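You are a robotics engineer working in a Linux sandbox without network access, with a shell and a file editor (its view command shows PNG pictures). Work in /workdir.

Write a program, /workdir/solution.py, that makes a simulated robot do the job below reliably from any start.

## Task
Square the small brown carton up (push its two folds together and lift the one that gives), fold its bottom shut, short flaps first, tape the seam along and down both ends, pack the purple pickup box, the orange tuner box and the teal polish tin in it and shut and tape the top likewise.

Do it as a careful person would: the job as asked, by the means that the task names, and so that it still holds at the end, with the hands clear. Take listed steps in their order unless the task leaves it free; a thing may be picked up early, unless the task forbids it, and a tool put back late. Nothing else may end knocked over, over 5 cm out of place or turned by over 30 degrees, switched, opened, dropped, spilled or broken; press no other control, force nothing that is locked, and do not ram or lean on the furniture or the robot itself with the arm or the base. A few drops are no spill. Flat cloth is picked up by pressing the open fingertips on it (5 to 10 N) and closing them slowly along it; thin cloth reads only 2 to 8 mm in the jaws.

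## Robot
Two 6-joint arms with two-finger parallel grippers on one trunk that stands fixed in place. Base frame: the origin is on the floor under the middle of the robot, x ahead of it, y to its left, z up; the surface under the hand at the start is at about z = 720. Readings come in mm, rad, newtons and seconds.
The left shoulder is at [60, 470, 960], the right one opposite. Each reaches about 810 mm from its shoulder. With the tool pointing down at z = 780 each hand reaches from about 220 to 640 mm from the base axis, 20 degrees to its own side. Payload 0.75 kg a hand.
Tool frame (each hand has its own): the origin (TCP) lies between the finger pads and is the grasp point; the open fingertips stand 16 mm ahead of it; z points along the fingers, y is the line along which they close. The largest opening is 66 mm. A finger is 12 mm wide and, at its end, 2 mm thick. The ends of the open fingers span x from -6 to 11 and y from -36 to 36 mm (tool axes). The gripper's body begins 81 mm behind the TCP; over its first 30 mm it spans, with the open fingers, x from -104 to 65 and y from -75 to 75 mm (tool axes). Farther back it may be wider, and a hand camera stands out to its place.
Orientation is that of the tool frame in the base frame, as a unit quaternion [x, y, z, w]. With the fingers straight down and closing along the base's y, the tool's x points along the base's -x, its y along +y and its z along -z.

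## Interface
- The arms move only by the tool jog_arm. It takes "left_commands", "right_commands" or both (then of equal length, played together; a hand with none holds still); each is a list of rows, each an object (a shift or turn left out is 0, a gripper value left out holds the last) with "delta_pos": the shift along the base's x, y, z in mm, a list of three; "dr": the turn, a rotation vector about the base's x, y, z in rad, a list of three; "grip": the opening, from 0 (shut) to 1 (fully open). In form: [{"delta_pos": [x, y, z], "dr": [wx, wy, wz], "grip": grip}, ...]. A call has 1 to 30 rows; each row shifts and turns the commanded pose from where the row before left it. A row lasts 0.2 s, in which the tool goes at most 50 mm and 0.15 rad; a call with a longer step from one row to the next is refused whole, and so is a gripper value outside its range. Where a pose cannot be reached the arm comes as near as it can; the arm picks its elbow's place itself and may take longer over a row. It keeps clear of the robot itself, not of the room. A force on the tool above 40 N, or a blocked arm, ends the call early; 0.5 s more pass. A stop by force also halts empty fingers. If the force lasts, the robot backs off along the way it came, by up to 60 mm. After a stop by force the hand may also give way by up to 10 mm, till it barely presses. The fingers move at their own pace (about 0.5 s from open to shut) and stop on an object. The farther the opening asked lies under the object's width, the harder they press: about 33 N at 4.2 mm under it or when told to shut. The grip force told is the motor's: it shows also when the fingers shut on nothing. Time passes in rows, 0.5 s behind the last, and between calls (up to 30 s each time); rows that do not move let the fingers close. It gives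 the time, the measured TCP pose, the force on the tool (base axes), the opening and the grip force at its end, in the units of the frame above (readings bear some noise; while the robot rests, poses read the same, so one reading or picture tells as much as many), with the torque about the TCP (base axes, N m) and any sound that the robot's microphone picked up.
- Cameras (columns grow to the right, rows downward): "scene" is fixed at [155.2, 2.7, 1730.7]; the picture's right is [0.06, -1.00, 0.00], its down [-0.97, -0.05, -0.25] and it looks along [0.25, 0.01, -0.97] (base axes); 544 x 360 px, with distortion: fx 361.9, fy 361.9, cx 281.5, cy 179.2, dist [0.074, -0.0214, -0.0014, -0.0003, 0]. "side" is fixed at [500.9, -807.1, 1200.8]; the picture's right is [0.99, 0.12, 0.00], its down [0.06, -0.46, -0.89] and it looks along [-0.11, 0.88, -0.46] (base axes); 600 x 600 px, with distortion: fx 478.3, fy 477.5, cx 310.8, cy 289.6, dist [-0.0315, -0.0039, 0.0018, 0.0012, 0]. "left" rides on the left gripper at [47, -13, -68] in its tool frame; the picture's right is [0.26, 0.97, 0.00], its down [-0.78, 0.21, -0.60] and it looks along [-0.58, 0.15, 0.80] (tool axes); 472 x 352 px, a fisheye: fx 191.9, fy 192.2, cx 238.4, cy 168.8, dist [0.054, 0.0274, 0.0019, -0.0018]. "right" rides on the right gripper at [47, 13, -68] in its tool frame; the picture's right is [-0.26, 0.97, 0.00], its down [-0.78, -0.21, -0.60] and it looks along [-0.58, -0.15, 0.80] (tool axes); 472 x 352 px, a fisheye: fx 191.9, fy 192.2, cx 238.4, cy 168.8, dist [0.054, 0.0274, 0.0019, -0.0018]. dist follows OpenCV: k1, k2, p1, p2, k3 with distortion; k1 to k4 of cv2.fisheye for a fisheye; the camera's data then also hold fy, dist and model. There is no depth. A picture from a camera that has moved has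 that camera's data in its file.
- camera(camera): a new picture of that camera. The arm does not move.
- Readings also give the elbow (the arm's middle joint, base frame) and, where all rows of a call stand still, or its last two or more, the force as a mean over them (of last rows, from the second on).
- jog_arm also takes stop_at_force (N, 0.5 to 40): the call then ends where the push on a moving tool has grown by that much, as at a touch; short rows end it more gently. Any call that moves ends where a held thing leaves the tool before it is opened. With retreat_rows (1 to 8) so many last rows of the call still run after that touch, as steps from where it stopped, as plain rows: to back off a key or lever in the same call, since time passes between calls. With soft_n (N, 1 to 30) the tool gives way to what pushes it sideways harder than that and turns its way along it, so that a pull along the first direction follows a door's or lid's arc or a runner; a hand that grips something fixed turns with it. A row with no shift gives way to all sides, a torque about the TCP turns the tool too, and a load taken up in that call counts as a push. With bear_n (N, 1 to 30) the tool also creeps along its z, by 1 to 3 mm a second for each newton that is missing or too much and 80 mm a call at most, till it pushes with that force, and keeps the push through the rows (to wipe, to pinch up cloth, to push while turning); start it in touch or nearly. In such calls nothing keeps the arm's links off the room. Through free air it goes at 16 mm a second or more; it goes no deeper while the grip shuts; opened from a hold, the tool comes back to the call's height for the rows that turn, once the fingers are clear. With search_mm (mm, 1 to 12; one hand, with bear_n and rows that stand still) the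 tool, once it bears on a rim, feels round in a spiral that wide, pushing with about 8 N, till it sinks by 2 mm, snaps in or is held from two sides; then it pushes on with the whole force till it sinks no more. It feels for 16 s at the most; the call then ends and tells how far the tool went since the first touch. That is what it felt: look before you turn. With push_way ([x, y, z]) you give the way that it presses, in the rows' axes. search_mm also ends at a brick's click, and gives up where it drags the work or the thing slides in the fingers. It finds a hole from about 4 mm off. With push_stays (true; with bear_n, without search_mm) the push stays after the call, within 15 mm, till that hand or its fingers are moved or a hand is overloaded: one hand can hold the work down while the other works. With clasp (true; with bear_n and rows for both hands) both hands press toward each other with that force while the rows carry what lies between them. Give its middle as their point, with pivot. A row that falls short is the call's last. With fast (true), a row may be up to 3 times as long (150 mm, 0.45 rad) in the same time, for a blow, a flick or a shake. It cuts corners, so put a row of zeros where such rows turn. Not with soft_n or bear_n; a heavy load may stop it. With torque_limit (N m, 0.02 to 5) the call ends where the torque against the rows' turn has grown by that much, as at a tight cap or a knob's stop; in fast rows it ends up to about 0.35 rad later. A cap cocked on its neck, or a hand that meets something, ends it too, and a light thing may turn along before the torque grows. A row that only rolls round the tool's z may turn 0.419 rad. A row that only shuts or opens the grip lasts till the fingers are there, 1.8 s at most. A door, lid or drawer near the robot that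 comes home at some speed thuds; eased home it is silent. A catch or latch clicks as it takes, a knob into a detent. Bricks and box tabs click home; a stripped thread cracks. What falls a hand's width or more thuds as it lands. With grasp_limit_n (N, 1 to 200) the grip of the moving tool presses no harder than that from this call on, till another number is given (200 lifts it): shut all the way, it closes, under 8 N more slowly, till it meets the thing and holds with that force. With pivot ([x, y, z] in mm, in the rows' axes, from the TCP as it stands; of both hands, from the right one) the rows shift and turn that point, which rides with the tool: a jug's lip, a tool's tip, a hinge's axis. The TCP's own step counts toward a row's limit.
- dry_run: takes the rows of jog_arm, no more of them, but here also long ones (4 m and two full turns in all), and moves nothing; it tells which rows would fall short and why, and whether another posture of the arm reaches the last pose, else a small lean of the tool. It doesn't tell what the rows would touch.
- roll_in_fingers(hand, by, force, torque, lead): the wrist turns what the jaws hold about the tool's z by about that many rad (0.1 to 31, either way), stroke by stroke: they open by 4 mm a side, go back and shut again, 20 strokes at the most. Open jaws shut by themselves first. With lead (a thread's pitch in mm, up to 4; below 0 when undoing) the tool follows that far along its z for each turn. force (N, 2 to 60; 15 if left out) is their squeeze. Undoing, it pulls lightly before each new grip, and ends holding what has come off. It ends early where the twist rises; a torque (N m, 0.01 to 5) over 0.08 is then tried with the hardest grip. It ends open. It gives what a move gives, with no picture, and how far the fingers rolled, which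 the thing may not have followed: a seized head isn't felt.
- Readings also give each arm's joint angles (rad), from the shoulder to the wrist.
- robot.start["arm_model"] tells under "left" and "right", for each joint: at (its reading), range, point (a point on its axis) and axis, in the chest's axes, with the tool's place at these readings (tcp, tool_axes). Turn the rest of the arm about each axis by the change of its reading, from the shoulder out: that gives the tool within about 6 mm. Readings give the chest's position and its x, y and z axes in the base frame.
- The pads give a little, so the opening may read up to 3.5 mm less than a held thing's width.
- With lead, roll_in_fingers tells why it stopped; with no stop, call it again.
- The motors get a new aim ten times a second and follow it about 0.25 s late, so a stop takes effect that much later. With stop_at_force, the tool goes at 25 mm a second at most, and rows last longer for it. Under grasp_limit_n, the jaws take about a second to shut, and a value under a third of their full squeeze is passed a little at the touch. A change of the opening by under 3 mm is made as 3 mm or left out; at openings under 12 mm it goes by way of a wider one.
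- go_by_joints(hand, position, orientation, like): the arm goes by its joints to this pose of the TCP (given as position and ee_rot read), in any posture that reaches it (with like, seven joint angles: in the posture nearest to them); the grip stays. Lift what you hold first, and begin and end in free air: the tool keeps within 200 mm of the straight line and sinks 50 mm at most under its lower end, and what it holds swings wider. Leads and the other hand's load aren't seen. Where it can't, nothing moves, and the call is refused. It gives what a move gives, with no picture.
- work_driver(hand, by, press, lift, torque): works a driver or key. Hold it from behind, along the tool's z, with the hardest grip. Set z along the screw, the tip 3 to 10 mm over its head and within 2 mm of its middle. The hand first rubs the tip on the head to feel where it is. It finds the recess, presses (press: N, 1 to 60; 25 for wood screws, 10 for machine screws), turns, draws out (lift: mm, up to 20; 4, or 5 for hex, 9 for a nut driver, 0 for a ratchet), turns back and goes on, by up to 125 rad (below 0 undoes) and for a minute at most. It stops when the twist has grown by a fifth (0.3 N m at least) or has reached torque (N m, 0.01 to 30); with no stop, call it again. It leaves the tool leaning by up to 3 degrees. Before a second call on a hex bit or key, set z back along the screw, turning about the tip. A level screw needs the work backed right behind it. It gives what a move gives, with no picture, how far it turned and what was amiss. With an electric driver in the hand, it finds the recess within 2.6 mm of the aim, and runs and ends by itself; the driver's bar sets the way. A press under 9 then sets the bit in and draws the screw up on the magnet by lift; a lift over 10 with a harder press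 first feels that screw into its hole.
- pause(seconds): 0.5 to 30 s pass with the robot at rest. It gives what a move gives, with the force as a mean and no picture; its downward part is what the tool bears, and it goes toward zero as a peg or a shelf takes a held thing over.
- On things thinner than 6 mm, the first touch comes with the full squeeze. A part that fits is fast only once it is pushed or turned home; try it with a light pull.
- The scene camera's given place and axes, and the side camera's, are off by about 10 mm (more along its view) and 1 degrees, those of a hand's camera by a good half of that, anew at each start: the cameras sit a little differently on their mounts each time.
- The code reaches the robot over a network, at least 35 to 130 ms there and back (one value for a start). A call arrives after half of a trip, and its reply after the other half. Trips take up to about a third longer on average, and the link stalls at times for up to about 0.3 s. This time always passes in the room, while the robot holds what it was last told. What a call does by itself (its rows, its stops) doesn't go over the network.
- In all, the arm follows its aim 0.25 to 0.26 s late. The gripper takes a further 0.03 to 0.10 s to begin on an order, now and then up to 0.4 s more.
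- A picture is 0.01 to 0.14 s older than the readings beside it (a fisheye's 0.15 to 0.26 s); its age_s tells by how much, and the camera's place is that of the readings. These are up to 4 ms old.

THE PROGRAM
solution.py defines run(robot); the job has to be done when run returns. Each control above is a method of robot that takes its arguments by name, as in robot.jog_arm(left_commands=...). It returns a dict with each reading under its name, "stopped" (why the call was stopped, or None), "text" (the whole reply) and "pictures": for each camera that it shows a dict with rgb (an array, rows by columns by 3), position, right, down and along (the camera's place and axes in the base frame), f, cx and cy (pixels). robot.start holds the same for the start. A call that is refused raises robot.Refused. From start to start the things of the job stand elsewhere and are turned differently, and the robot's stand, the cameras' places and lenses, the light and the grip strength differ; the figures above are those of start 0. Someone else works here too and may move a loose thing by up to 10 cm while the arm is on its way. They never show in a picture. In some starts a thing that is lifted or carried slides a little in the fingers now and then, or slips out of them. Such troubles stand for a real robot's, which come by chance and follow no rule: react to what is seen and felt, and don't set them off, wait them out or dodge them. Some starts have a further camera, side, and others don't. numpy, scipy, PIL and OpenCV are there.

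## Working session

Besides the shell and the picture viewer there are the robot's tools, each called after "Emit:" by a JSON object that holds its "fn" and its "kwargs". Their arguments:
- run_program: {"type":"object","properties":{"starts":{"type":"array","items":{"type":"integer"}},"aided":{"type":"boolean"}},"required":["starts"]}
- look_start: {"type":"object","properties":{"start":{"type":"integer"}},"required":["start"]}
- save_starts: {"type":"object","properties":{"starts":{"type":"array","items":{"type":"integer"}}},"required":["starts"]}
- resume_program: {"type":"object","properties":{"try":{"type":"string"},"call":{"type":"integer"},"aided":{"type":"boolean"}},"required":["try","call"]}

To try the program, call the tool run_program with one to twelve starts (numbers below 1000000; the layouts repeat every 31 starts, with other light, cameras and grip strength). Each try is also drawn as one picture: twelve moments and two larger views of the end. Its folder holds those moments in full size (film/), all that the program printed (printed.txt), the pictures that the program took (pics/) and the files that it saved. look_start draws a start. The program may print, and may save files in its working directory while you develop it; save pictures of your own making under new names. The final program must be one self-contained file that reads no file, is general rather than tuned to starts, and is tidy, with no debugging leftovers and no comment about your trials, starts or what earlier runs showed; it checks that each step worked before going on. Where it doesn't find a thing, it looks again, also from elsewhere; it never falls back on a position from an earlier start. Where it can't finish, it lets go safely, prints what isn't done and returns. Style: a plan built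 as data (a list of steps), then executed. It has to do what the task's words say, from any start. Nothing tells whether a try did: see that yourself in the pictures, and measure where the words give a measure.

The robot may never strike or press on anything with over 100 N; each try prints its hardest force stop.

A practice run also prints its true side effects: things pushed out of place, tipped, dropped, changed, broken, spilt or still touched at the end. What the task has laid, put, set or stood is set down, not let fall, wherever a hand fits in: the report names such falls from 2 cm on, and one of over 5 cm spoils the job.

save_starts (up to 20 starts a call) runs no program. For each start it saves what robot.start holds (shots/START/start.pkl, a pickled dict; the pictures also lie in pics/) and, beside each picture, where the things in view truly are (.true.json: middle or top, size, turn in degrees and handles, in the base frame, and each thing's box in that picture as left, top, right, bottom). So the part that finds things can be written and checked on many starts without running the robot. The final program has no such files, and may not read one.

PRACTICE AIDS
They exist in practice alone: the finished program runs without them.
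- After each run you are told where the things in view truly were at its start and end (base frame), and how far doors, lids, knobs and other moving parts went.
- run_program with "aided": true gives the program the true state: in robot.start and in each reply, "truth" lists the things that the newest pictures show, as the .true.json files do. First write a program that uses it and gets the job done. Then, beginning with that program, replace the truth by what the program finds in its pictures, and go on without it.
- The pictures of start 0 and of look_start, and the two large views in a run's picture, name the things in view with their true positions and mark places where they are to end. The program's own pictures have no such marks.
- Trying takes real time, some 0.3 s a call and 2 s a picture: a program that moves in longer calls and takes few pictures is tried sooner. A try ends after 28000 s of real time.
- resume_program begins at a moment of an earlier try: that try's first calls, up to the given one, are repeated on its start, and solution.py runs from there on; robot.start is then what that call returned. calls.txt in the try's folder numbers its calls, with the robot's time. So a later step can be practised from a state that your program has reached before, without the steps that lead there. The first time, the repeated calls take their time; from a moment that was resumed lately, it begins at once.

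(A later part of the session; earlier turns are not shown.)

```bash
cd /workdir && cat src/e_sight.py
```

```text
# ---------------------------------------------------------------------------------------------------------------------
# Looking: pictures, finding things in them, and the calibration of cameras and joints
# ---------------------------------------------------------------------------------------------------------------------
def mounted(view, zero_error, mount_error):
    """Where a hand's camera truly was, given the errors of the joints' zeros and of its mount."""
    told, true = view.hand.pose(view.told), view.hand.pose(view.told + zero_error)
    camera = view.given.moved(np.r_[told.R @ mount_error[:3], told.R @ mount_error[3:]])
    return camera.moved(np.r_[true.p - told.p, turn_between(told.R, true.R)], told.p)


def view_of(picture, name, hands, error):
    view = View(picture)
    view.name, view.hand = name, next((hand for hand in hands if hand.name == name), None)
    if view.hand:
        view.told = view.hand.joints - view.hand.zero_error
        view.camera = mounted(view, view.hand.zero_error, view.hand.mount_error)
    else:
        view.camera = view.given.moved(error)
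    for hand in hands:
        elbow, wrist, tcp, forearm, _, tool = hand.links(hand.joints)
        parts = gripper_parts(hand.gap, hand.side)
        for part in parts[:3] if hand is view.hand else parts:
            view.leave_out(tcp + part @ tool.T, 7 if hand is view.hand else 2)
        if hand is not view.hand:
            cube = CORNERS @ forearm.T * 36
            for a, b in ((hand.shoulder, elbow), (elbow, wrist), (wrist, tcp - tool[:, 2] * 150)):
                view.leave_out(np.concatenate([a + cube, b + cube]), 2)
    return view


def refine(things, views, spread=(12, 12, 4), blurs=(4, 3, 2, 1.5, 1, 0.8, 0.7), others=()):
    """The things moved onto their edges in the views, and how well they match there. Others may hide them."""
    count = len(spread) * len(things)
    screens = [box.corners()[BOX_FACES] for other in others for box in other.boxes()]

    def moved(values):
        return [thing.moved(by) for thing, by in zip(things, values[:count].reshape(len(things), -1))]

    def model(values):
        shown, result = moved(values), []
        for view, by in zip(views, values[count:].reshape(-1, 6)):
            outline = outline_of(shown, view.camera.place)
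            result.append((view, view.camera.moved(by), Outline(outline.edges, np.concatenate([outline.faces, *screens]))))
        return result

    wobbles = [vec(2, 2, 2, 0.4, 0.4, 0.4) * (view.name != 'scene' and len(views) > 1) for view in views]
    spreads = np.concatenate([np.tile(spread, len(things)), *wobbles])
    result = fit(model, np.zeros(len(spreads)), spreads, blurs)
    return moved(result.values), result


def best_fit(guesses, views, others=()):
    fits = (refine([rival], views, rival.spread, others=others) for guess in guesses for rival in guess.rivals(views))
    return max(fits, key=lambda found: found[1].score)


def fit_close(thing, view):
    """A box or the tin as a hand sees it from close by, and how well its edges and colours match.

    At this range a few mm shift the picture far, so the fit starts from many places and heights."""
    def model(by):
        camera = view.camera.moved([0, 0, by[3], 0, 0, 0])
        return [(view, camera, thing.moved(by[:3]).outline(camera.place))]

    def rated(start):
        result = fit(model, np.zeros(4), (8, 8, 3, 6), start=start)
        found = thing.moved(result.values[:3])
        top = found.middle[2] + found.size[2] / 2 - result.values[3]
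        colours = locate(view, found.paint(), top, found.middle, 0, [found.yaw], 2.5)[0][0]
        return result.score + 80 * colours, found, result.match + colours

    return max(map(rated, product(range(-10, 11, 5), range(-10, 11, 5), [0], (-5, 2, 9))), key=lambda found: found[0])[1:]


def sweep(thing, views, radius, yaws, count=4):
    """The few places near a thing's own that lay its outline best on edges in views from afar, with their scores."""
    dx, dy = np.meshgrid(*[np.arange(-radius, radius + 1, 3.0)] * 2)
    scores = np.zeros((len(yaws), *dx.shape))
    for view in views:
        slopes = [cv2.Sobel(view.marks, -1, *order, scale=0.2) for order in ((1, 0), (0, 1))]
        layers = []
        for angle in np.arange(0, 180, 22.5):
            size = norm(slopes[0] * cosd(angle) + slopes[1] * sind(angle)).astype(np.float32)
            size = size ** 2 / (size ** 2 + 0.07 ** 2)
            layers.append((cv2.GaussianBlur(size, (0, 0), 0.8) - cv2.GaussianBlur(size, (0, 0), 5)) * view.usable)
        for score, yaw in zip(scores, yaws):
            outline = thing.moved([0, 0, yaw]).outline(view.camera.place)
            which, share, pixels, normals = outline.pieces(view, view.camera, 9, everywhere=True)
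            points = outline.points(which, share)
            steps = [(view.camera.pixel(points + way * 40) - view.camera.pixel(points - way * 40)) / 80 for way in (X, Y)]
            for pixel, normal, a, b in zip(pixels, normals, *steps):
                layer = layers[round(azimuth(normal) / 22.5) % 8]
                score += sample(layer, pixel + dx[..., None] * a + dy[..., None] * b)
    found = []
    for _ in range(count):
        k, row, column = np.unravel_index(scores.argmax(), scores.shape)
        found.append((scores[k, row, column], thing.moved([dx[row, column], dy[row, column], yaws[k]])))
        scores[max(k - 2, 0):k + 3, max(row - 3, 0):row + 4, max(column - 3, 0):column + 4] = -np.inf
    return found


def tint_meter(views):
    """A function that counts the pixels of a gun's strongly coloured parts: those that show such a colour, and all."""
    def cover(gun):
        sums, bodies = np.zeros(2), [(body, 255) for body in gun.bodies()]
        for view, tint in zip(views, tints):
            mask, behind = np.zeros(tint.shape[:2], np.uint8), (view.camera.place - gun.middle) @ gun.axes[:, 2] < 0
            for body, value in bodies + [(gun.middle + Gun.SIDE_PLATE @ gun.axes.T, 0)] * int(behind):
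                hull = cv2.convexHull(np.round(view.camera.pixel(body).clip(-5e3, 5e3) * 16).astype(np.int32))
                cv2.fillConvexPoly(mask, hull, value, cv2.LINE_AA, 4)
            sums += mask.ravel().astype(np.float32) @ tint.reshape(-1, 2) / 255
        return sums

    tints = []
    for view in views:
        strength = view.redness + view.yellowness
        vivid = above(strength, np.percentile(strength[view.usable > 0], 80) + 0.25, 0.3)
        tints.append(np.dstack([vivid * view.usable, view.usable]).astype(np.float32))
    return cover


def tinted(gun, views):
    """The shift and turn at which the held gun best covers the strong colours in the views, and how well it does."""
    def cover(by):
        return meter(gun.moved([*by[:3], 0, *by[3:]]))

    meter = tint_meter(views)
    _, by = minimise(lambda by: 8 * norm(by / vec(8, 4, 4, 8, 2)) ** 2 + cover(by) @ (-2, 1),
                     (0, 12), (0, 8), (0, 8), (0, 5, -5, 10, -10, 15), (0, 3))
    vivid, area = cover(by)
    return by, vivid / (area + 200)


def spot_fallen(views, around, radius):
    """The gun in whichever way it rests, found by its red handle and fitted by its strong colours, or None."""
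    def fitted(gun):
        cost, by = descend(lambda by: meter(gun.moved(by)) @ (-2, 1), (0, 0, 0), (12, 12, 6))
        return cost, gun.moved(by)

    meter, guesses = tint_meter(views), []
    for view in views:
        peaks = locate(view, [('red', slab(0, 0, 105, 22))], TABLE + 38, around, radius, range(0, 180, 10), 4.0)
        score, yaw, place = max(peaks, key=lambda peak: peak[0])
        for (axes, height), about in product(Gun.RESTING, (0, 180) if score > 0.25 else ()):
            gun = Gun(Z * (TABLE + height), turn(Z, yaw + about) @ axes)
            guesses.append(gun.moved([*(place - gun.point(*Gun.HANDLE - 8 * X))[:2], 0]))
    fits = [fitted(gun) for gun in sorted(guesses, key=lambda gun: meter(gun) @ (-2, 1))[:14]]
    log('  fallen', *['%d:%s' % (c, np.r_[g.middle[:2], g.yaw, g.axes[2, 1:] * 10].round()) for c, g in sorted(fits, key=lambda f: f[0])[:5:2]])
    _, gun = min(fits, key=lambda found: found[0], default=(0, None))
    return gun if gun and gun.red_handle(views) > 5 else None


def on_handle(gun, view):
    """The gun moved till its handle lies on the red band that the holding hand sees, and how clear the band's sides are.

    The band's width at either end tells how far that end is from the camera."""
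    def redness(along, across):
        points = gun.middle + (face + along[:, None, None] * X + across[:, None] * Y) @ gun.axes.T
        return cv2.GaussianBlur(sample(red, view.camera.pixel(points)), (0, 0), 2).clip(0)

    def side(best):
        lean, column = np.unravel_index(best, sums.shape)
        return across[column] + leans[lean] * vec(-0.05, 0.05)

    red = view.rgb.astype(np.float32) @ np.float32((1, -2, 1))
    face, eye = vec(*Gun.FACE), (view.camera.place - gun.middle) @ gun.axes
    along, across, leans = np.arange(-8, -90, -1.0), np.arange(-25, 25, 0.1), np.arange(-160, 161, 2)
    band = redness(along, across)
    slope = np.gradient(band / (band.max(1, keepdims=True) + 20), axis=1)
    columns = np.arange(len(across))[:, None] + leans[:, None, None] * np.linspace(-0.5, 0.5, len(along))
    sums = sample(slope, np.stack(np.broadcast_arrays(columns, np.arange(len(along))), -1)).sum(2)
    left, right = side(sums.argmax()), side(sums.argmin())
    middle, scale, ahead = (left + right) / 2, Gun.BREADTH / np.maximum(right - left, 5), np.arange(-23, 37, 0.25)
    end = ahead[np.gradient(redness(ahead, middle[0] + np.arange(-4, 5)).mean(1)).argmin()]
    head, tail, tip = (eye + (face + (x, middle[k], 0) - eye) * scale[k]
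                       for x, k in ((along[0], 0), (along[-1], 1), (end, 0)))
    way = unit(head - tail)
    turned = gun.moved([0, 0, 0, *np.degrees(np.cross(X, way))])
    shift = gun.point(*head + way * ((tip - head) @ way)) - turned.point(*face)
    return replace(turned, middle=turned.middle + shift), min(sums.max(), -sums.min())


def slot_depth(carton, view):
    """How much darker the flat carton is where the slots between its upper flaps should be."""
    along, out = np.meshgrid(np.arange(-14, 15, 2.0), np.r_[-112:-58:4, 60:114:4])
    points = carton.at(-1, 1) + along[..., None] * carton.axes[:, 0] + out[..., None] * carton.axes[:, 2]
    pixels = view.camera.pixel(points)
    tones = sample(view.tone, pixels)[(sample(view.usable, pixels) > 0.99).all(1)]
    return np.median(tones) - tones.mean(0).min() if len(tones) else 0.0


def spot(thing, view, around, radius):
    """Find a thing that lies on the table by its colours and then its edges: a list with the best find, if there is one."""
    top = TABLE + 8 if isinstance(thing, Carton) else thing.middle[2] + thing.size[2] / 2 * (not isinstance(thing, Tin))
    plain = len(thing.paint()) == 1
    yaws = [0] if isinstance(thing, Tin) else range(0, 180 if plain else 360, 4 if plain else 6)
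    peaks = locate(view, thing.paint(), top, around, radius, yaws, 4.0 if plain and len(yaws) > 1 else 2.5)
    peaks, fits = sorted(peaks, key=lambda peak: -peak[0]), []
    needed = 0.97 if isinstance(thing, Block) and thing.colour != 'any' else 0
    for k, (score, yaw, place) in enumerate(peaks):
        if score < max(0.25, 0.8 * peaks[0][0]) or len(fits) > 3 or any(abs(wrap(yaw - peak[1])) < 20 for peak in peaks[:k]):
            continue
        guess = thing.placed(place, yaw)
        if isinstance(thing, Carton):
            guess = max(guess, guess.moved([0, 0, 180]), key=lambda carton: slot_depth(carton, view))
        (found,), result = best_fit([guess], [view])
        if result.match > max(0.3, needed - score) and (not isinstance(thing, Gun) or found.red_handle([view]) > 3):
            fits.append((score + result.match / 3, found))
    return [found for _, found in sorted(fits, key=lambda found: found[0])[-1:]]


def find_leaflet(view):
    """A leaning wall that stands for the leaflet, set on the edge of its white face that is nearest to the robot."""
    white = cv2.morphologyEx((view.colours['white'] * view.usable > 0.7).astype(np.uint8), cv2.MORPH_CLOSE, np.ones((5, 5)))
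    _, labels, stats, _ = cv2.connectedComponentsWithStats(white)
    points = view.camera.on_level(np.argwhere(labels > 0)[:, ::-1], TABLE)
    inside = (points[:, 0] > 480) & (points[:, 0] < 1100) & (np.abs(points[:, 1]) < 650)
    parts = labels[labels > 0]
    if inside.sum() < 300:
        return []
    hull = cv2.convexHull(points[inside & (parts == np.bincount(parts[inside]).argmax()), :2].astype(np.float32))[:, 0]
    hull = cv2.approxPolyDP(hull, 8, True)[:, 0]
    a, b = max(zip(hull, np.roll(hull, -1, 0)), key=lambda side: side[0][1] - side[1][1])
    axes = turn(Z, azimuth(a - b) - 90) @ turn(Y, 20)
    return [Box(at_height((a + b) / 2, TABLE) + axes @ vec(50, 0, 140), axes, vec(100, max(norm(a - b), 420) + 30, 300))]


def align(view, things):
    """How the view's camera has to be moved to see the things where they are taken to be, or None."""
    outline = outline_of(things, view.camera.place)

    def model(by):
        return [(view, view.given.moved(by), outline)]

    spread, step = ([16] * 3 + [4] * 3, 3) if view.hand else ([14] * 3 + [1.5] * 3, 1)
    tries = np.concatenate([np.zeros((1, 3)), CORNERS, np.eye(3) * 2, np.eye(3) * -2]) * step
    rough = max((fit(model, np.zeros(6), spread, (7, 6, 5, 4, 3, 2, 1.5), np.r_[0, 0, 0, angles]) for angles in tries),
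                key=lambda result: result.score)
    fine = fit(model, np.zeros(6), spread, (2, 1.5, 1, 1), rough.values)
    return fine.values if fine.match > 0.42 and fine.count > 50 else None


def bundle(things, starts, hands, blurs):
    """Fit the things, the cameras and the joints' zeros together, from how each view is taken to lie off.

    Sets the hands' errors and the views' cameras; a view that fits ill with the rest is left out."""
    wobble, first = [1.5, 1.5, 1.5, 0.3, 0.3, 0.3], 24 + 3 * len(things)

    def parts(values):
        arms = {hand: (np.radians(part[:6]), part[6:]) for hand, part in zip(hands, values[:24].reshape(2, 12))}
        moved = [thing.moved(by) for thing, by in zip(things, values[24:first].reshape(-1, 3))]
        return moved, arms, dict(zip(starts, values[first:].reshape(-1, 6)))

    def model(values):
        moved, arms, offs = parts(values)
        outline = outline_of(moved, None)
        return [(view, (mounted(view, *arms[view.hand]) if view.hand else view.given).moved(by), outline)
                for view, by in offs.items()]

    while True:
        spread = np.concatenate([[1.5, 1.5, 1.5, 4, 1.5, 3, 4, 4, 7, 0.6, 0.6, 0.6] * 2, [30, 30, 3] * len(things),
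                                 *(wobble if view.hand else [10, 10, 10, 1, 1, 1] for view in starts)])
        start = np.concatenate([*(np.r_[np.degrees(hand.zero_error), hand.mount_error] for hand in hands),
                                np.zeros(3 * len(things)), *starts.values()])
        moved, arms, offs = parts(fit(model, np.zeros(len(spread)), spread, blurs, start).values)
        odd = {view: norm(by / wobble) for view, by in offs.items() if view.hand}
        if max(odd.values(), default=0) < 4.5:
            break
        del starts[max(odd, key=odd.get)]
    for hand in hands:
        hand.zero_error, hand.mount_error = arms[hand]
    return moved, offs


def calibrate(things, views, hands):
    """Make all views agree, first on the first thing alone. Gives the things and how each view of use lay off."""
    starts = {view: align(view, things[:1]) for view in views}
    (lead,), offs = bundle(things[:1], {v: by for v, by in starts.items() if by is not None}, hands, (1, 1.5, 1.5, 1, 1))
    before = views[0].camera
    for view in views:
        view.camera = mounted(view, view.hand.zero_error, view.hand.mount_error) if view.hand else view.given
        view.camera = view.camera.moved(offs.get(view, np.zeros(6)))
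    others = [thing.placed(views[0].camera.on_level(before.pixel(thing.middle), thing.middle[2]), thing.yaw)
              for thing in things[1:]]
    others, _ = refine(others, views, blurs=(6, 5, 4, 3, 2, 1.5))
    starts = {view: offs.get(view, np.zeros(6)) for view in views if view.hand or view in offs}
    return bundle([lead, *others], starts, hands, (3, 2, 1.5, 1, 1, 0.8))
```

```bash
cd /workdir && cat tools/verify.py; ls runs/108_start3118/pics | grep png | sort -n | tail -45 | tr '\n' ' '
```

```text
import sys, glob, json, numpy as np, cv2
def load(d):
    out = []
    for f in sorted(glob.glob(d + '/pics/*.json'), key=lambda f: int(f.split('/')[-1].split('_')[0])):
        if f.endswith('.true.json'): continue
        n, cam = f.split('/')[-1][:-5].split('_'); out.append((int(n), cam, json.load(open(f)), f[:-5] + '.png'))
    return out
def pix(j, p):
    v = np.array([j['right'], j['down'], j['along']]) @ (np.array(p, float) - j['position'])
    if j.get('model') == 'fisheye':
        r = np.hypot(*v[:2]); th = np.arctan2(r, v[2]); k = th * (1 + 0.054 * th ** 2) / r
    else: k = 1 / v[2]
    return j['cx'] + j['f'] * k * v[0], j['cy'] + j['f'] * k * v[1]
def crop(pic, p, r, size=(150, 125)):
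    im = cv2.imread(pic[3]); x, y = pix(pic[2], p); s = size[0] / (2 * r)
    out = cv2.warpAffine(im, np.array([[s, 0, size[0] / 2 - s * x], [0, s, size[1] / 2 - s * y]]), size, flags=cv2.INTER_CUBIC)
    g = np.clip(110 / max(np.median(out), 1), 1, 3); return np.clip(out * g, 0, 255).astype(np.uint8)
def row(d):
    P = load(d); C = np.array([388, -148, 790]); u = np.array([np.cos(np.radians(-49)), np.sin(np.radians(-49)), 0])
    near = lambda i, j: np.linalg.norm((np.array(P[i][2]['position']) - P[j][2]['position'])[:2]) < 70
    checks = [k for k in range(1, len(P)) if P[k][1] == 'right' and P[k - 1][1] == 'left' and all(abs(P[i][2]['along'][2]) < 0.55 for i in (k - 1, k)) and near(k, -1) and near(k - 1, -2)]
    def scene(k): return next(P[i] for i in range(k, -1, -1) if P[i][1] == 'scene')
    tiles = []
    last = checks[-1]; early = [k for k in checks if all(np.dot(P[k - i][2]['along'], P[last - i][2]['along']) > 0.985 and P[k - i][2]['position'][2] > P[last - i][2]['position'][2] + 45 for i in (0, 1)) and P[k][0] < P[last][0] - 250]
    for k, up in ((early[-1] if early else None, 70), (last, 0)):
        if k is None: tiles += [np.zeros((125, 150, 3), np.uint8)] * 3; continue
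        c = C + (0, 0, up)
        tiles += [crop(scene(k), c + (0, 0, 20), 66), crop(P[k - 1], c - u * 108, 80), crop(P[k], c + u * 108, 80)]
    singles = [k for k in range(early[-1] if early else 1, last) if P[k][1] == 'right' and P[k - 1][1] != 'left' or P[k][1] == 'right' and P[k][0] - P[k - 1][0] > 1]
    singles = [k for k in singles if P[k][2]['position'][2] < 900 and P[k][2]['position'][1] > -200]
    k = next(k for k in range(singles[-1], last) if P[k][1] == 'right' and P[k - 1][1] == 'left' and P[k][0] - P[k - 1][0] == 1)
    pic = [P[i] for i in range(singles[-1], k) if P[i][1] == 'scene'][-2]
    tiles.insert(3, crop(pic, (385, -150, 790), 72))
    out = np.hstack(tiles); cv2.putText(out, d.split('start')[-1], (2, 12), 0, 0.45, (255, 255, 255), 1); return out
def safe(d):
    try: return row(d)
    except Exception as e: print(d, repr(e)); return np.zeros((125, 1050, 3), np.uint8)
if __name__ == '__main__':
    D = sorted(sum([glob.glob('/workdir/runs/%s*' % a) for a in sys.argv[1:]], []))
    cv2.imwrite('/workdir/view/m.png', np.vstack([safe(d) for d in D]))
941_right.png 944_right.png 957_scene.png 958_right.png 961_right.png 964_right.png 967_right.png 970_scene.png 971_right.png 972_scene.png 977_scene.png 978_left.png 979_right.png 984_scene.png 985_right.png 989_right.png 1004_scene.png 1005_left.png 1014_scene.png 1015_left.png 1017_scene.png 1018_left.png 1027_right.png 1047_right.png 1103_scene.png 1104_scene.png 1106_scene.png 1107_right.png 1111_right.png 1126_scene.png 1127_left.png 1144_scene.png 1145_scene.png 1147_scene.png 1148_right.png 1152_right.png 1168_scene.png 1169_left.png 1187_scene.png 1188_scene.png 1190_scene.png 1191_right.png 1195_right.png 1210_scene.png 1211_left.png 
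```

```bash
cd /workdir && cp view/m.png view/v108.png && python3 - <<'E'
import cv2, numpy as np
d='runs/108_start3118/pics/'
names=['1004_scene','1005_left','1017_scene','1018_left','1027_right','1047_right','1104_scene','1126_scene','1127_left']
T=[]
for n in names:
    im=cv2.imread(d+n+'.png')
    if 'scene' in n: im=cv2.resize(im[120:330,190:470],(472,352),interpolation=cv2.INTER_CUBIC)
    cv2.putText(im,n,(3,14),0,0.5,(255,255,255),1); T.append(im)
cv2.imwrite('view/n.png',np.vstack([np.hstack(T[k:k+3]) for k in (0,3,6)]))
E
```

```text
(no output)
```

View /workdir/view/n.png

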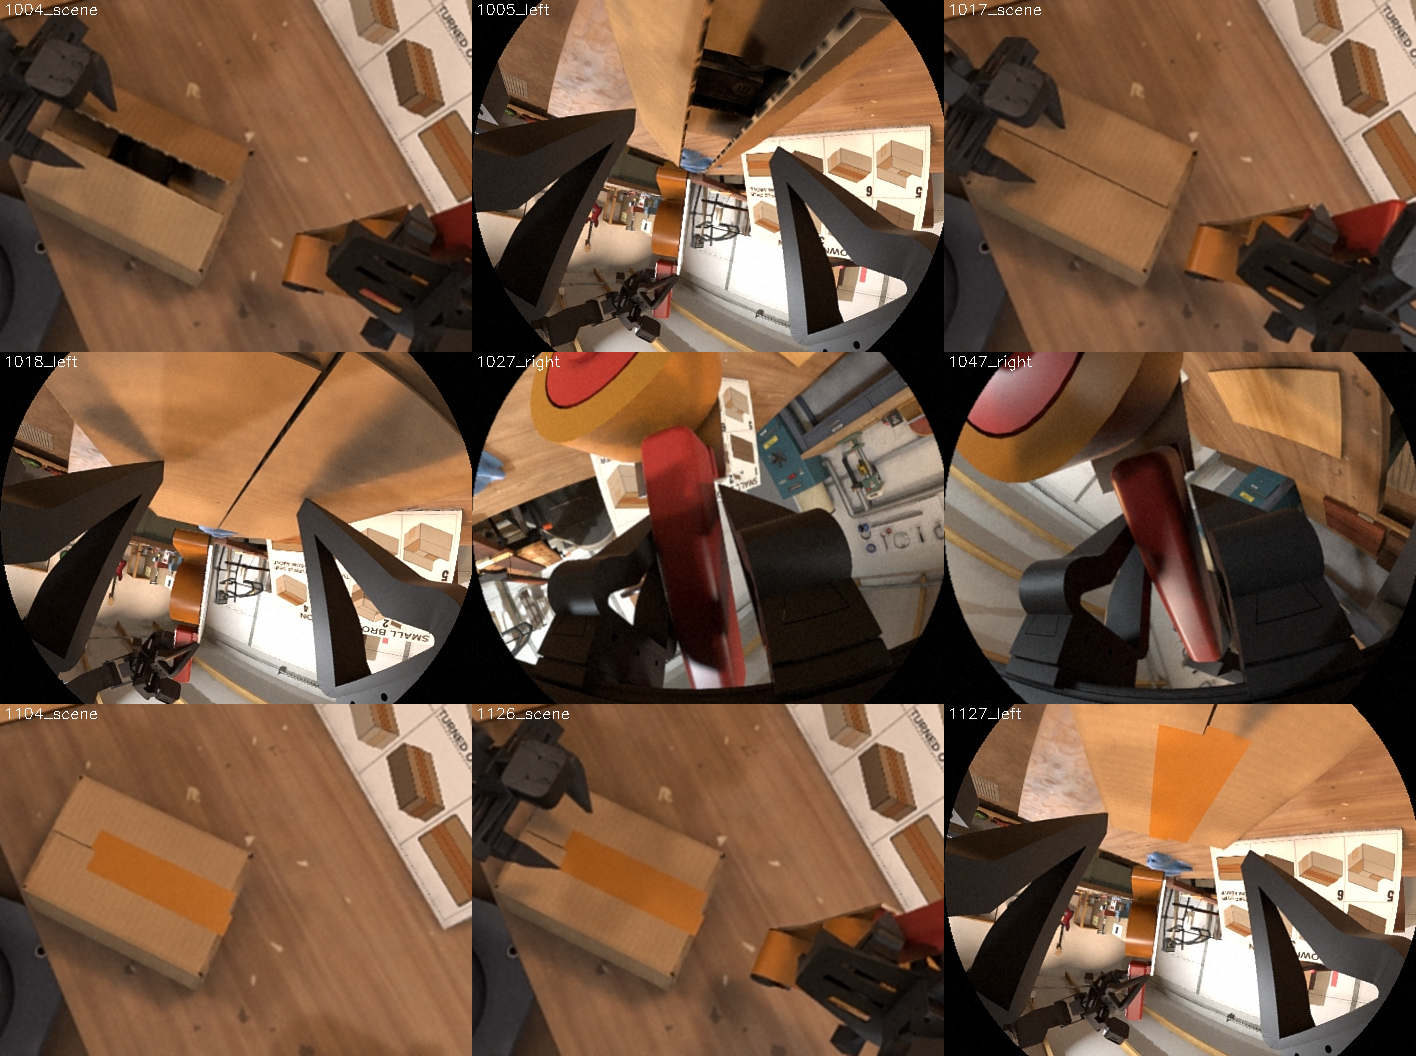

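View /workdir/view/v108.png

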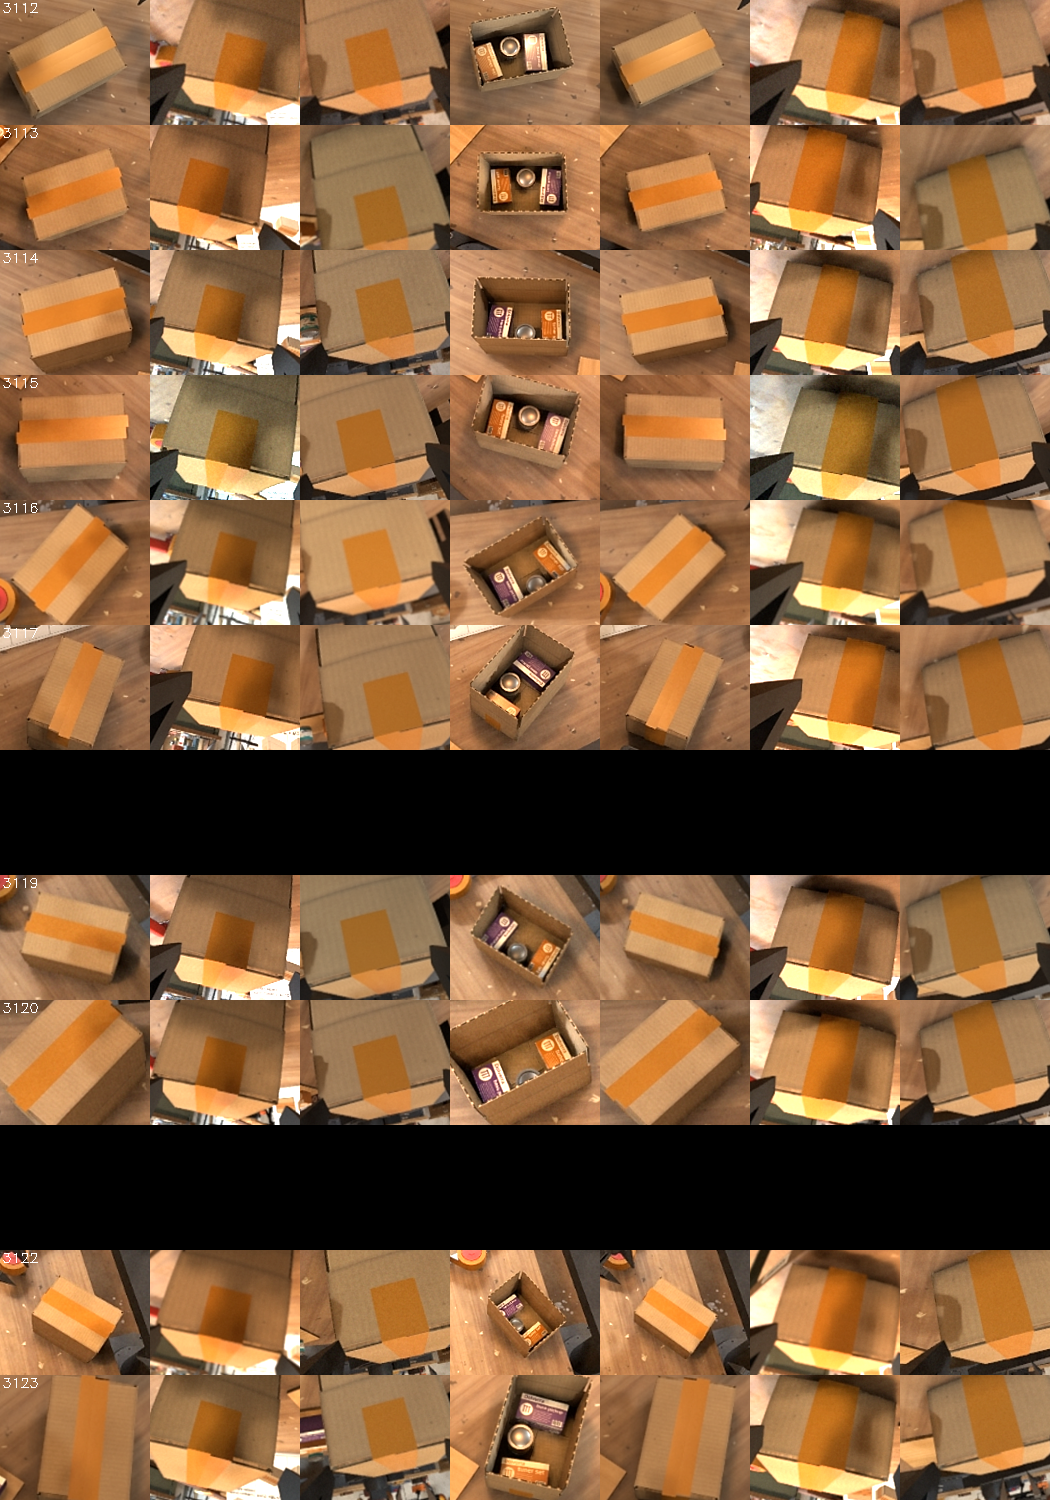

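```bash
cd /workdir && cat src/b_arm.py; cat tools/env5.py; cat runs/108_start3118/pics/1127_left.json
```

```text
# ---------------------------------------------------------------------------------------------------------------------
# The arms: kinematics, bulk and motion. Poses are true ones, with the errors of the joints' zeros taken out.
# ---------------------------------------------------------------------------------------------------------------------
UPPER_ARM, FOREARM, WRIST, ELBOW_SET = 305.9, 300.0, 199.8, 0.1965
LOWEST, HIGHEST = vec(-3.0, -1.76, 0.09, -3.0, -1.78, -3.0), vec(3.0, 1.168, 3.05, 3.0, 2.145, 3.0)
STIFFNESS = vec(75, 265, 227, 40, 120, 11) * 1000
FRICTION = np.radians([0.2, 0.73, 0.5, 0.2, 0.2, 0.2])
JAWS = 66.0
TIP, TIP_LOW, TIP_HIGH = vec(2.5, 0, 16), vec(9, 0, 16), vec(-4, 0, 16)
PLATE = Box(vec(-60, 0, 777), np.eye(3), vec(480, 1300, 114))


class Trouble(Exception):
    """A step went wrong in a way that a fresh attempt may mend."""


@dataclass
class Pose:
    """A pose of the tool, with the opening in mm and the force that it is to exert at a point of the tool."""
    p: np.ndarray
    R: np.ndarray
    gap: float = None
    force: np.ndarray = (0, 0, 0)
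    contact: np.ndarray = (0, 0, 0)

    @classmethod
    def touching(cls, point, R, contact=TIP, gap=None, force=(0, 0, 0)):
        return cls(point - R @ contact, R, gap, force, contact)

    def __add__(self, shift):
        return replace(self, p=self.p + shift)

    def back(self, distance):
        return self + -self.R[:, 2] * distance

    def point(self, local=None):
        return self.p + self.R @ (self.contact if local is None else local)

    def toward(self, other, share):
        """The pose so far along the straight way of the other's point of contact."""
        a, b = self.point(other.contact), other.point()
        return Pose.touching(a + (b - a) * share, rotation(turn_between(self.R, other.R) * share) @ self.R, other.contact,
                             other.gap, np.multiply(self.force, 1 - share) + np.multiply(other.force, share))

    def turned(self, axis, angle, about):
        return replace(self, p=about + turn(axis, angle) @ (self.p - about), R=turn(axis, angle) @ self.R)


def in_step(paths, speed, spin):
    """Each hand's poses row by row, so that all reach their next pose together. The first pose is where it stands."""
    rows = {hand: path[:1] for hand, path in paths.items()}
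    for i in range(1, max(map(len, paths.values()))):
        legs = {hand: (rows[hand][-1], path[min(i, len(path) - 1)]) for hand, path in paths.items()}
        seconds = max(max(norm(b.p - a.p) / speed, norm(turn_between(a.R, b.R)) / spin,
                          norm(np.subtract(b.force, a.force)) * 2 / speed) for a, b in legs.values())
        count = max(1, int(np.ceil(seconds / 0.2 - 0.01)))
        for hand, (a, b) in legs.items():
            rows[hand] += [a.toward(b, share) for share in np.arange(1, count + 1) / count]
    return rows


def jog_rows(poses):
    return [{'delta_pos': (b.p - a.p).tolist(), 'dr': np.radians(turn_between(a.R, b.R)).tolist(),
             **({} if b.gap is None else {'grip': float(np.clip(b.gap / JAWS, 0, 1))})} for a, b in zip(poses, poses[1:])]


def spin(axis, angles):
    """Matrices of turns, in radians, about the y axis (1) or the z axis (2)."""
    i, j = (axis + 1) % 3, (axis + 2) % 3
    m = np.zeros(np.shape(angles) + (3, 3))
    m[..., axis, axis], m[..., i, i], m[..., j, j] = 1, np.cos(angles), np.cos(angles)
    m[..., j, i], m[..., i, j] = np.sin(angles), -np.sin(angles)
    return m


def gripper_parts(gap, side):
    """Corner points, in the tool's axes, of the fingers, the rail, the two cameras and the motor."""
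    def block(xs, ys, zs):
        return list(product(xs, ys, zs))

    fingers = [sum((block((2.5 - w, 2.5 + w), (s * gap / 2, s * (gap / 2 + t)), [z])
                    for z, w, t in ((16, 6.5, 2), (-17, 17, 12), (-50, 28, 22), (-81, 28, 30))), []) for s in (1, -1)]
    mount = [(x, y, z) for x, z in ((-101, -96), (-63, -113), (-111, -117), (-73, -140), (-30, -140)) for y in (-22, 22)]
    return [np.array(part, float) for part in (
        *fingers, block((-35, 35), (-75, -25, 25, 75), (-81, -111)), mount,
        block((29, 65), (-13 * side - 18, -13 * side + 18), (-50, -86)), block((-32, 32), (-35, 35), (-125, -170)))]


class Hand:
    def __init__(self, name):
        self.name, self.side = name, 1 if name == 'left' else -1
        self.shoulder = vec(60, 470 * self.side, 960)
        self.zero_error, self.mount_error, self.bias, self.sag = np.zeros(6), np.zeros(6), np.zeros(3), np.zeros(3)
        self.reading = self.at = self.joints = self.force = self.gap = None
        self.goal = self.sent = self.aim = self.lag = None
        self.holds = self.held = self.source = None

    def read(self, reply):
        def value(key):
            return np.array(reply[f'{self.name}_{key}'], float)

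        self.reading = Pose(value('position'), Rotation.from_quat(value('ee_rot')).as_matrix())
        self.joints = value('joint angles')[[0, 1, 3, 4, 5, 6]] + self.zero_error
        self.force, self.gap = value('ft_force'), float(value('opening'))
        true, told = self.pose(self.joints), self.pose(self.joints - self.zero_error)
        self.at = Pose(self.reading.p + true.p - told.p - self.bias, true.R @ told.R.T @ self.reading.R)

    def halt(self, sent=None):
        """Go on from where the hand stands, after a move that did not run to its end."""
        self.goal, self.sent, self.aim, self.lag = self.at, sent or self.reading, self.joints, np.zeros(6)

    def touch_between(self, start, end):
        """Go on from a touch on the way between two commanded poses."""
        way = unit(end.p - start.p)
        self.halt(Pose(start.p + way * ((self.reading.p - start.p) @ way), end.R))
        self.sag = self.sag - way * min(0, self.sag @ way)

    @property
    def miss(self):
        """How far the point of contact lies from where it was sent."""
        return self.at.point(self.goal.contact) - self.goal.point()

    @property
    def load(self):
        return self.held.boxes() if self.held else []

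    def learn(self, error):
        """Take the readings to be off by so much more, as a touch or a look has shown."""
        self.bias, self.at, self.goal = self.bias + error, self.at + -error, self.goal + -error

    def links(self, q):
        """Elbow, wrist, TCP and the axes of forearm, wrist and tool at the joint angles."""
        base = spin(2, -self.side * q[..., 0])
        elbow = self.shoulder + (base @ spin(1, q[..., 1] + ELBOW_SET))[..., 2] * UPPER_ARM
        forearm = base @ spin(1, q[..., 1] + q[..., 2])
        wrist, rolled = elbow + forearm[..., 2] * FOREARM, forearm @ spin(2, -self.side * q[..., 3])
        tool = rolled @ spin(1, q[..., 4]) @ spin(2, -self.side * q[..., 5])
        return elbow, wrist, wrist + tool[..., 2] * WRIST, forearm, rolled, tool

    def pose(self, q):
        links = self.links(q)
        return Pose(links[2], links[5])

    def span(self, pose):
        """How far the wrist is from the shoulder. Near its full stretch of 606 mm the arm grows slack."""
        return norm(pose.back(WRIST).p - self.shoulder)

    def solve(self, places, axes, flipped):
        """Joint angles for a run of poses, with the wrist bent one way or the other, and the reach left over in mm."""
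        w = places - axes[..., 2] * WRIST - self.shoulder
        toward, span = np.arctan2(w[:, 1], w[:, 0]), norm(w)
        bend = np.arccos(np.clip((span ** 2 - UPPER_ARM ** 2 - FOREARM ** 2) / (2 * UPPER_ARM * FOREARM), -1, 0.995))
        lift = np.arctan2(norm(w[:, :2]), w[:, 2]) - np.arctan2(FOREARM * np.sin(bend), UPPER_ARM + FOREARM * np.cos(bend))
        m = (spin(2, toward) @ spin(1, lift + bend)).transpose(0, 2, 1) @ axes
        s = -1 if flipped else 1
        q = np.column_stack([-self.side * toward, lift - ELBOW_SET, bend + ELBOW_SET,
                             -self.side * np.arctan2(s * m[:, 1, 2], s * m[:, 0, 2]),
                             s * np.arccos(np.clip(m[:, 2, 2], -1, 1)),
                             -self.side * np.arctan2(s * m[:, 2, 1], -s * m[:, 2, 0])])
        return np.unwrap(q, axis=0), 600 - span

    def joints_near(self, pose, near):
        options = [self.solve(pose.p[None], pose.R[None], flipped)[0][0] for flipped in (False, True)]
        return min((near + wrap(q - near, 2 * np.pi) for q in options), key=lambda q: np.abs(q - near).sum())

    def track(self, poses, flipped):
        """The joint angles along the poses, and the least room that they leave to a joint's end or a wild swing."""
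        q, spare = self.solve(np.array([pose.p for pose in poses]), np.array([pose.R for pose in poses]), flipped)
        told = q - self.zero_error
        jump = np.abs(np.diff(q, axis=0, prepend=q[:1])).max()
        return q, min((told - LOWEST).min(), (HIGHEST - told).min(), spare.min() / 100, 0.7 - jump)

    def bulk(self, q, gap=JAWS):
        """Points on the gripper, its load and the forearm for each row of joint angles, and how thick each is."""
        elbow, wrist, tcp, _, _, tool = self.links(q)
        local = np.concatenate(gripper_parts(gap, self.side) + [box.corners() for box in self.load])
        arm = [wrist + (elbow - wrist) * share for share in np.linspace(0, 1, 6)]
        points = np.concatenate([tcp[:, None] + local @ tool.transpose(0, 2, 1), np.stack(arm, 1)], 1)
        return points, np.r_[np.zeros(len(local)), np.full(6, 42)]

    def clearance(self, q, boxes, gap=JAWS):
        """How near the arm comes to any of the boxes, for each row of joint angles."""
        points, thick = self.bulk(q, gap)
        return np.min([(box.distance(points) - thick).min(1) for box in [PLATE, *boxes]], axis=0)

    def boxes(self, q=None):
        """The gripper, its load and the forearm as obstacles for the other arm."""
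        elbow, wrist, tcp, forearm, _, tool = self.links(self.joints if q is None else q)
        parts = [Box((part.max(0) + part.min(0)) / 2, np.eye(3), np.ptp(part, axis=0))
                 for part in gripper_parts(20 if self.held else JAWS, self.side)]
        return [Box(tcp + tool @ box.middle, tool @ box.axes, box.size) for box in parts + self.load] + [
            Box((elbow + wrist) / 2, forearm, vec(80, 80, FOREARM + 80))]

    def give(self, q, goal):
        """How far the soft joints yield to the goal's force and to the weight of the load."""
        elbow, wrist, _, forearm, rolled, tool = self.links(q)
        axes = [-self.side * Z, forearm[:, 1], forearm[:, 1],
                -self.side * forearm[:, 2], rolled[:, 1], -self.side * tool[:, 2]]
        pivots = np.array([self.shoulder, self.shoulder, elbow, wrist, wrist, wrist])
        moments = np.cross(goal.point() - pivots, goal.force)
        if self.held:
            moments += np.cross(goal.point(self.held.middle) - pivots, Z * self.held.weight)
        return (moments * axes).sum(1) / STIFFNESS

    def reachable(self, q):
        """The pose at the joint readings, kept off the joints' ends. At full stretch the wrist is drawn in instead."""
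        draw = max(0, q[1] - HIGHEST[1] + 0.01, (ELBOW_SET + 0.3 - q[2]) / 2)
        drawn = q + draw * vec(0, -1, 2, 0, 0, 0)
        q = self.joints_near(self.pose(q) + (self.links(drawn)[1] - self.links(q)[1]), q)
        return self.pose(q + np.clip(q.clip(LOWEST, HIGHEST) - q, -0.06, 0.06))

    def commands(self, goals):
        """What to ask for so that the arm passes through the goals with their forces, despite softness and friction."""
        q, asked = self.joints, []
        for goal in goals:
            q = self.joints_near(goal + (self.bias + self.sag), q)
            aim = q + self.give(q, goal)
            self.goal, self.aim, self.lag = goal, aim, np.clip(self.lag + 8 * (aim - self.aim), -FRICTION, FRICTION)
            asked.append(replace(self.reachable(aim + self.lag - self.zero_error), gap=goal.gap))
        return asked


class Rig:
    """Both arms. Moves take a dict from a hand to a pose or a list of poses."""

    def __init__(self, robot):
        self.robot, self.left, self.right = robot, Hand('left'), Hand('right')
        self.hands, self.reply, self.sounds = (self.left, self.right), robot.start, ''
        for hand in self.hands:
            hand.read(robot.start)
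            hand.halt()

    def other(self, hand):
        return self.right if hand is self.left else self.left

    def call(self, name, **arguments):
        reply = getattr(self.robot, name)(**arguments)
        if 'left_position' in reply:
            self.reply = reply
            for hand in self.hands:
                hand.read(reply)
        self.sounds += ' '.join(re.findall(r'heard: (.*)', reply['text']))
        return reply

    def wait(self, seconds):
        self.call('pause', seconds=seconds)

    def send(self, commands, **options):
        """Play commanded poses, a row each. True if a wanted touch has ended them."""
        rows = in_step({hand: [hand.sent, *poses] for hand, poses in commands.items()}, 245, 42)
        for first in range(0, len(rows[next(iter(rows))]) - 1, 30):
            reply = self.call('jog_arm', **options, **{
                f'{hand.name}_commands': jog_rows(poses[first:first + 31]) for hand, poses in rows.items()})
            stopped = reply['stopped'] or ''
            touched = re.search(r'row (\d+).*as was asked', stopped)
            brushed = re.search(r'row (\d+) \((\w+) hand.*left the tool', stopped)
            shorts = re.findall(r'(\w+) hand out of reach.*?row (\d+).*?short by (\S+) mm and (\S+) rad', reply['text'])
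            if touched:
                for hand, poses in rows.items():
                    hand.touch_between(*poses[first + int(touched[1]) - 1:][:2])
                return True
            if brushed and not getattr(self, brushed[2]).holds:
                for hand in rows:
                    hand.sent = hand.reading
                return self.send({hand: poses[first + int(brushed[1]):] for hand, poses in rows.items()}, **options)
            if stopped:
                for hand in self.hands:
                    hand.halt()
                raise Trouble(stopped)
            if shorts:
                rest = {hand: poses[first + int(shorts[0][1]) - 1:] for hand, poses in rows.items()}
                missing = {getattr(self, name): (float(mm), np.degrees(float(rad))) for name, _, mm, rad in shorts}
                return self.fall_short(rest, missing, options)
            for hand, poses in rows.items():
                hand.sent = poses[first:first + 31][-1]
        return False

    def fall_short(self, rows, missing, options):
        """The way to the second pose has ended so many mm and degrees early. Go on with the rest, if that is little."""
        for hand, (start, end, *rest) in rows.items():
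            mm, degrees = missing.get(hand, (0, 0))
            whole = norm(end.p - start.p) + 2 * norm(turn_between(start.R, end.R))
            hand.sent = end.toward(start, min(1, (mm + 2 * degrees) / max(whole, 1)))
            if hand in missing and not rest:
                hand.goal = replace(hand.goal, p=hand.at.p, R=hand.at.R)
        if any(mm > 12 or degrees > 3.5 for mm, degrees in missing.values()):
            for hand in rows:
                hand.halt(hand.sent)
            raise Trouble('a pose was out of reach')
        return self.send({hand: poses[2:] for hand, poses in rows.items()}, **options)

    def move(self, goals, speed=150, spin=35, **options):
        paths = {hand: [hand.goal, *(poses if isinstance(poses, list) else [poses])] for hand, poses in goals.items()}
        return self.send({hand: hand.commands(rows[1:]) for hand, rows in in_step(paths, speed, spin).items()}, **options)

    def shift(self, shifts, **options):
        goals = {hand: replace(hand.goal + by, gap=None, force=(0, 0, 0)) for hand, by in shifts.items()}
        return self.move(goals, **options)

    def grip(self, gaps, **options):
        self.send({hand: [replace(hand.sent, gap=gap)] for hand, gap in gaps.items()}, **options)

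    def let_go(self, hand, gap):
        hand.holds = hand.held = None
        self.grip({hand: gap})

    def settle(self, goals, within=2.0, rounds=2, **options):
        """Move, then take up the sag that the readings show."""
        self.move(goals, **options)
        for _ in range(rounds):
            off = {hand: replace(hand.goal, gap=None) for hand in goals if norm(hand.miss) > within}
            if not off:
                break
            for hand in off:
                hand.sag = np.clip(hand.sag - hand.miss, -30, 30)
            self.move(off)

    def release(self, *hands):
        """Stop pushing, and stay where the hands are."""
        for hand in hands:
            hand.sag = np.zeros(3)
        self.move({hand: hand.at for hand in hands}, speed=60)

    def touch(self, hand, way, expected, beyond=12, force=3):
        """Feel along the way for something that should lie so far ahead. A stop well short of it is only friction."""
        start = hand.at.p
        for _ in range(3):
            self.shift({hand: way * 2.5}, speed=12)
            if not self.shift({hand: way * (expected + beyond - (hand.at.p - start) @ way)}, speed=12, stop_at_force=force):
                return False
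            if (hand.at.p - start) @ way > expected - 8:
                break
            force += 1.5
        return True

    def feel(self, hand, pose, way=-Z):
        """Move on till the hand touches as it would in the pose, and learn from that where it is."""
        if not self.touch(hand, way, (pose.p - hand.at.p) @ way):
            raise Trouble(f'the {hand.name} hand does not touch where it should')
        hand.learn(way * ((hand.at.p - pose.p) @ way))

    def routes(self, hand, goal, boxes):
        """Ways by the joints to the goal's joint angles, with the shoulder drawn back more or less, the best first."""
        boxes, found = [*boxes, *self.other(hand).boxes(), Box(vec(500, 0, TABLE - 50), np.eye(3), vec(2e3, 3e3, 100))], []
        for lifts in product((0, 0.14, 0.3, 0.5), repeat=2):
            stops = [q - vec(0, lift, 0, 0, 0, 0) for q, lift in zip((hand.joints, goal), lifts)]
            legs = [np.linspace(a, b, int(np.abs(b - a).max() / 0.09) + 2)
                    for a, b in zip([hand.joints, *stops], [*stops, goal])]
            room = hand.clearance(np.concatenate(legs), boxes)
            gone = np.cumsum(np.abs(np.diff(np.concatenate(legs), axis=0, prepend=[hand.joints])).max(1))
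            wanted = np.minimum(np.minimum(room[0] - 4 + gone * 60, room[-1] - 4 + (gone[-1] - gone) * 60), 40)
            flips = stops[0][4] * stops[1][4] < 0
            fault = max(0, (wanted - room).max(), flips * (70 - hand.clearance(legs[1], boxes).min()) / 2)
            found.append((fault + 4 * sum(lifts), fault, flips, legs))
        return [route[1:] for route in sorted(found, key=lambda route: route[0])]

    def by_joints(self, hand, joints):
        """Leave the way to the robot. False if it finds none."""
        told = joints - hand.zero_error
        pose = hand.pose(told)
        try:
            reply = self.call('go_by_joints', hand=hand.name, like=np.insert(told, 2, 0).tolist(),
                              position=pose.p.tolist(), orientation=Rotation.from_matrix(pose.R).as_quat().tolist())
        except self.robot.Refused:
            return False
        hand.halt(None if reply['stopped'] else pose)
        if reply['stopped']:
            raise Trouble(reply['stopped'])
        return True

    def swing(self, hand, goal, boxes, gap=None, speed=220):
        """Go through free air to the goal's joint angles."""
        hand.learn(-hand.bias)
        hand.sag, hand.goal = np.zeros(3), hand.at
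        for fault, flips, legs in self.routes(hand, goal, boxes)[:6]:
            if fault > 28:
                break
            out, across, back = [[replace(hand.pose(q), gap=gap) for q in leg[1:]] for leg in legs]
            if not flips:
                self.move({hand: out + across + back}, speed, 40)
                return
            self.move({hand: out}, speed, 40)
            if self.by_joints(hand, legs[1][-1]):
                self.move({hand: back}, speed, 40)
                return
        raise Trouble(f'the {hand.name} arm finds no free way')
exec(open('/workdir/tools/env4.py').read())
def log(*a): print(*a)
def sh(*a): pass
rg = ri = rs = rf = sh
def mark(d, k):
    d, = _g.glob('/workdir/runs/' + d); m = pickle.load(open(d + '/marks.pkl', 'rb')); return next(loads(v[1]) for v in m.values() if v[0] == k)
def why(h, P, job, *but):
    st = in_step({h: P}, 200, 50)[h]; q, room = max((h.track(st, f) for f in (0, 1)), key=lambda r: r[1]); cl = h.clearance(q, job.obstacles('carton', *but), max(p.gap or 0 for p in P))
    k = int(np.argmax([norm(p.force) for p in st]))
    return 'room%.2f cl%d@%d/%d str%d jump%.2f q5[%d %d]' % (room, cl.min(), cl.argmin(), len(cl), norm(h.pose(q[k] + h.give(q[k], st[k])).p - h.pose(q[k]).p), np.abs(np.diff(q, axis=0)).max(), *np.degrees([q[:, 4].min(), q[:, 4].max()]))
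Job.noted = lambda *a: None
{"position": [300.7, -53.0, 914.0], "right": [0.6648, 0.7328, -0.1448], "down": [0.2547, -0.0401, 0.9662], "along": [0.7022, -0.6792, -0.2133], "f": 191.9, "cx": 238.4, "cy": 168.8, "fy": 192.2, "dist": [0.054, 0.0274, 0.0019, -0.0018], "model": "fisheye", "age_s": 0.228}
```

```bash
cd /workdir && ls runs/108_start3121/pics | grep png | sort -n | tr '\n' ' ' | sed 's/.png//g'
```

```text
000_left 000_right 000_scene 000_side 004_scene 005_side 009_left 013_left 017_left 021_left 026_left 031_left 037_right 041_right 045_right 049_right 054_right 059_right 062_scene 063_side 065_scene 066_side 067_left 069_scene 070_side 071_right 076_right 094_scene 095_side 096_right 099_scene 100_side 112_scene 113_side 117_scene 118_side 136_scene 137_side 142_scene 143_side 144_left 145_right 172_scene 173_side 178_scene 179_side 180_right 197_scene 198_side 201_scene 202_side 203_right 217_scene 218_side 221_scene 222_side 223_right 239_scene 240_side 244_scene 245_left 246_right 248_scene 249_side 250_left 251_right 264_scene 265_side 269_scene 270_left 271_right 273_scene 274_side 275_left 276_right 282_scene 283_left 284_right 286_scene 287_side 288_left 289_right 313_scene 314_side 318_scene 319_side 320_left 321_right 335_scene 336_side 339_scene 340_side 350_scene 351_side 352_scene 356_scene 357_side 358_left 359_right 363_scene 364_side 365_right 369_right 383_scene 384_side 385_left 394_scene 395_side 396_left 398_scene 399_left 408_right 430_right 463_scene 464_side 465_right 466_scene 467_side 468_scene 472_scene 473_side 474_left 475_right 482_scene 483_side 494_scene 495_side 499_scene 500_side 501_left 502_right 516_scene 517_side 522_scene 523_side 535_scene 536_side 538_scene 539_side 540_left 542_scene 543_side 544_left 547_left 562_scene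 563_side 564_left 566_scene 567_side 568_left 571_right 596_scene 597_side 598_scene 600_scene 601_side 602_left 604_scene 605_side 606_left 609_left 626_scene 627_side 628_left 630_scene 631_side 632_left 635_right 660_scene 661_side 662_scene 664_scene 665_side 666_left 668_scene 669_side 670_left 673_left 691_scene 692_side 693_left 695_scene 696_side 697_left 700_right 717_scene 718_side 719_scene 724_scene 725_side 737_scene 738_side 742_scene 743_left 744_right 746_scene 747_side 748_left 749_right 760_scene 761_side 765_scene 766_left 767_right 769_scene 770_side 771_left 772_right 778_scene 779_left 780_right 782_scene 783_side 784_left 785_right 808_scene 809_side 814_scene 815_side 816_left 817_right 828_scene 829_side 834_scene 835_side 847_scene 848_side 849_scene 854_scene 855_side 856_left 857_right 862_scene 863_side 864_right 868_right 882_scene 883_side 884_left 892_scene 893_side 894_left 896_scene 897_left 905_right 926_right 951_scene 952_side 954_scene 955_right 958_right 961_right 964_right 975_scene 976_right 979_right 982_right 985_right 1000_scene 1001_right 1004_right 1007_right 1010_right 1013_scene 1014_side 1015_right 1016_scene 1021_scene 1022_side 1023_left 1024_right 1031_right 1047_scene 1048_side 1049_right 
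```

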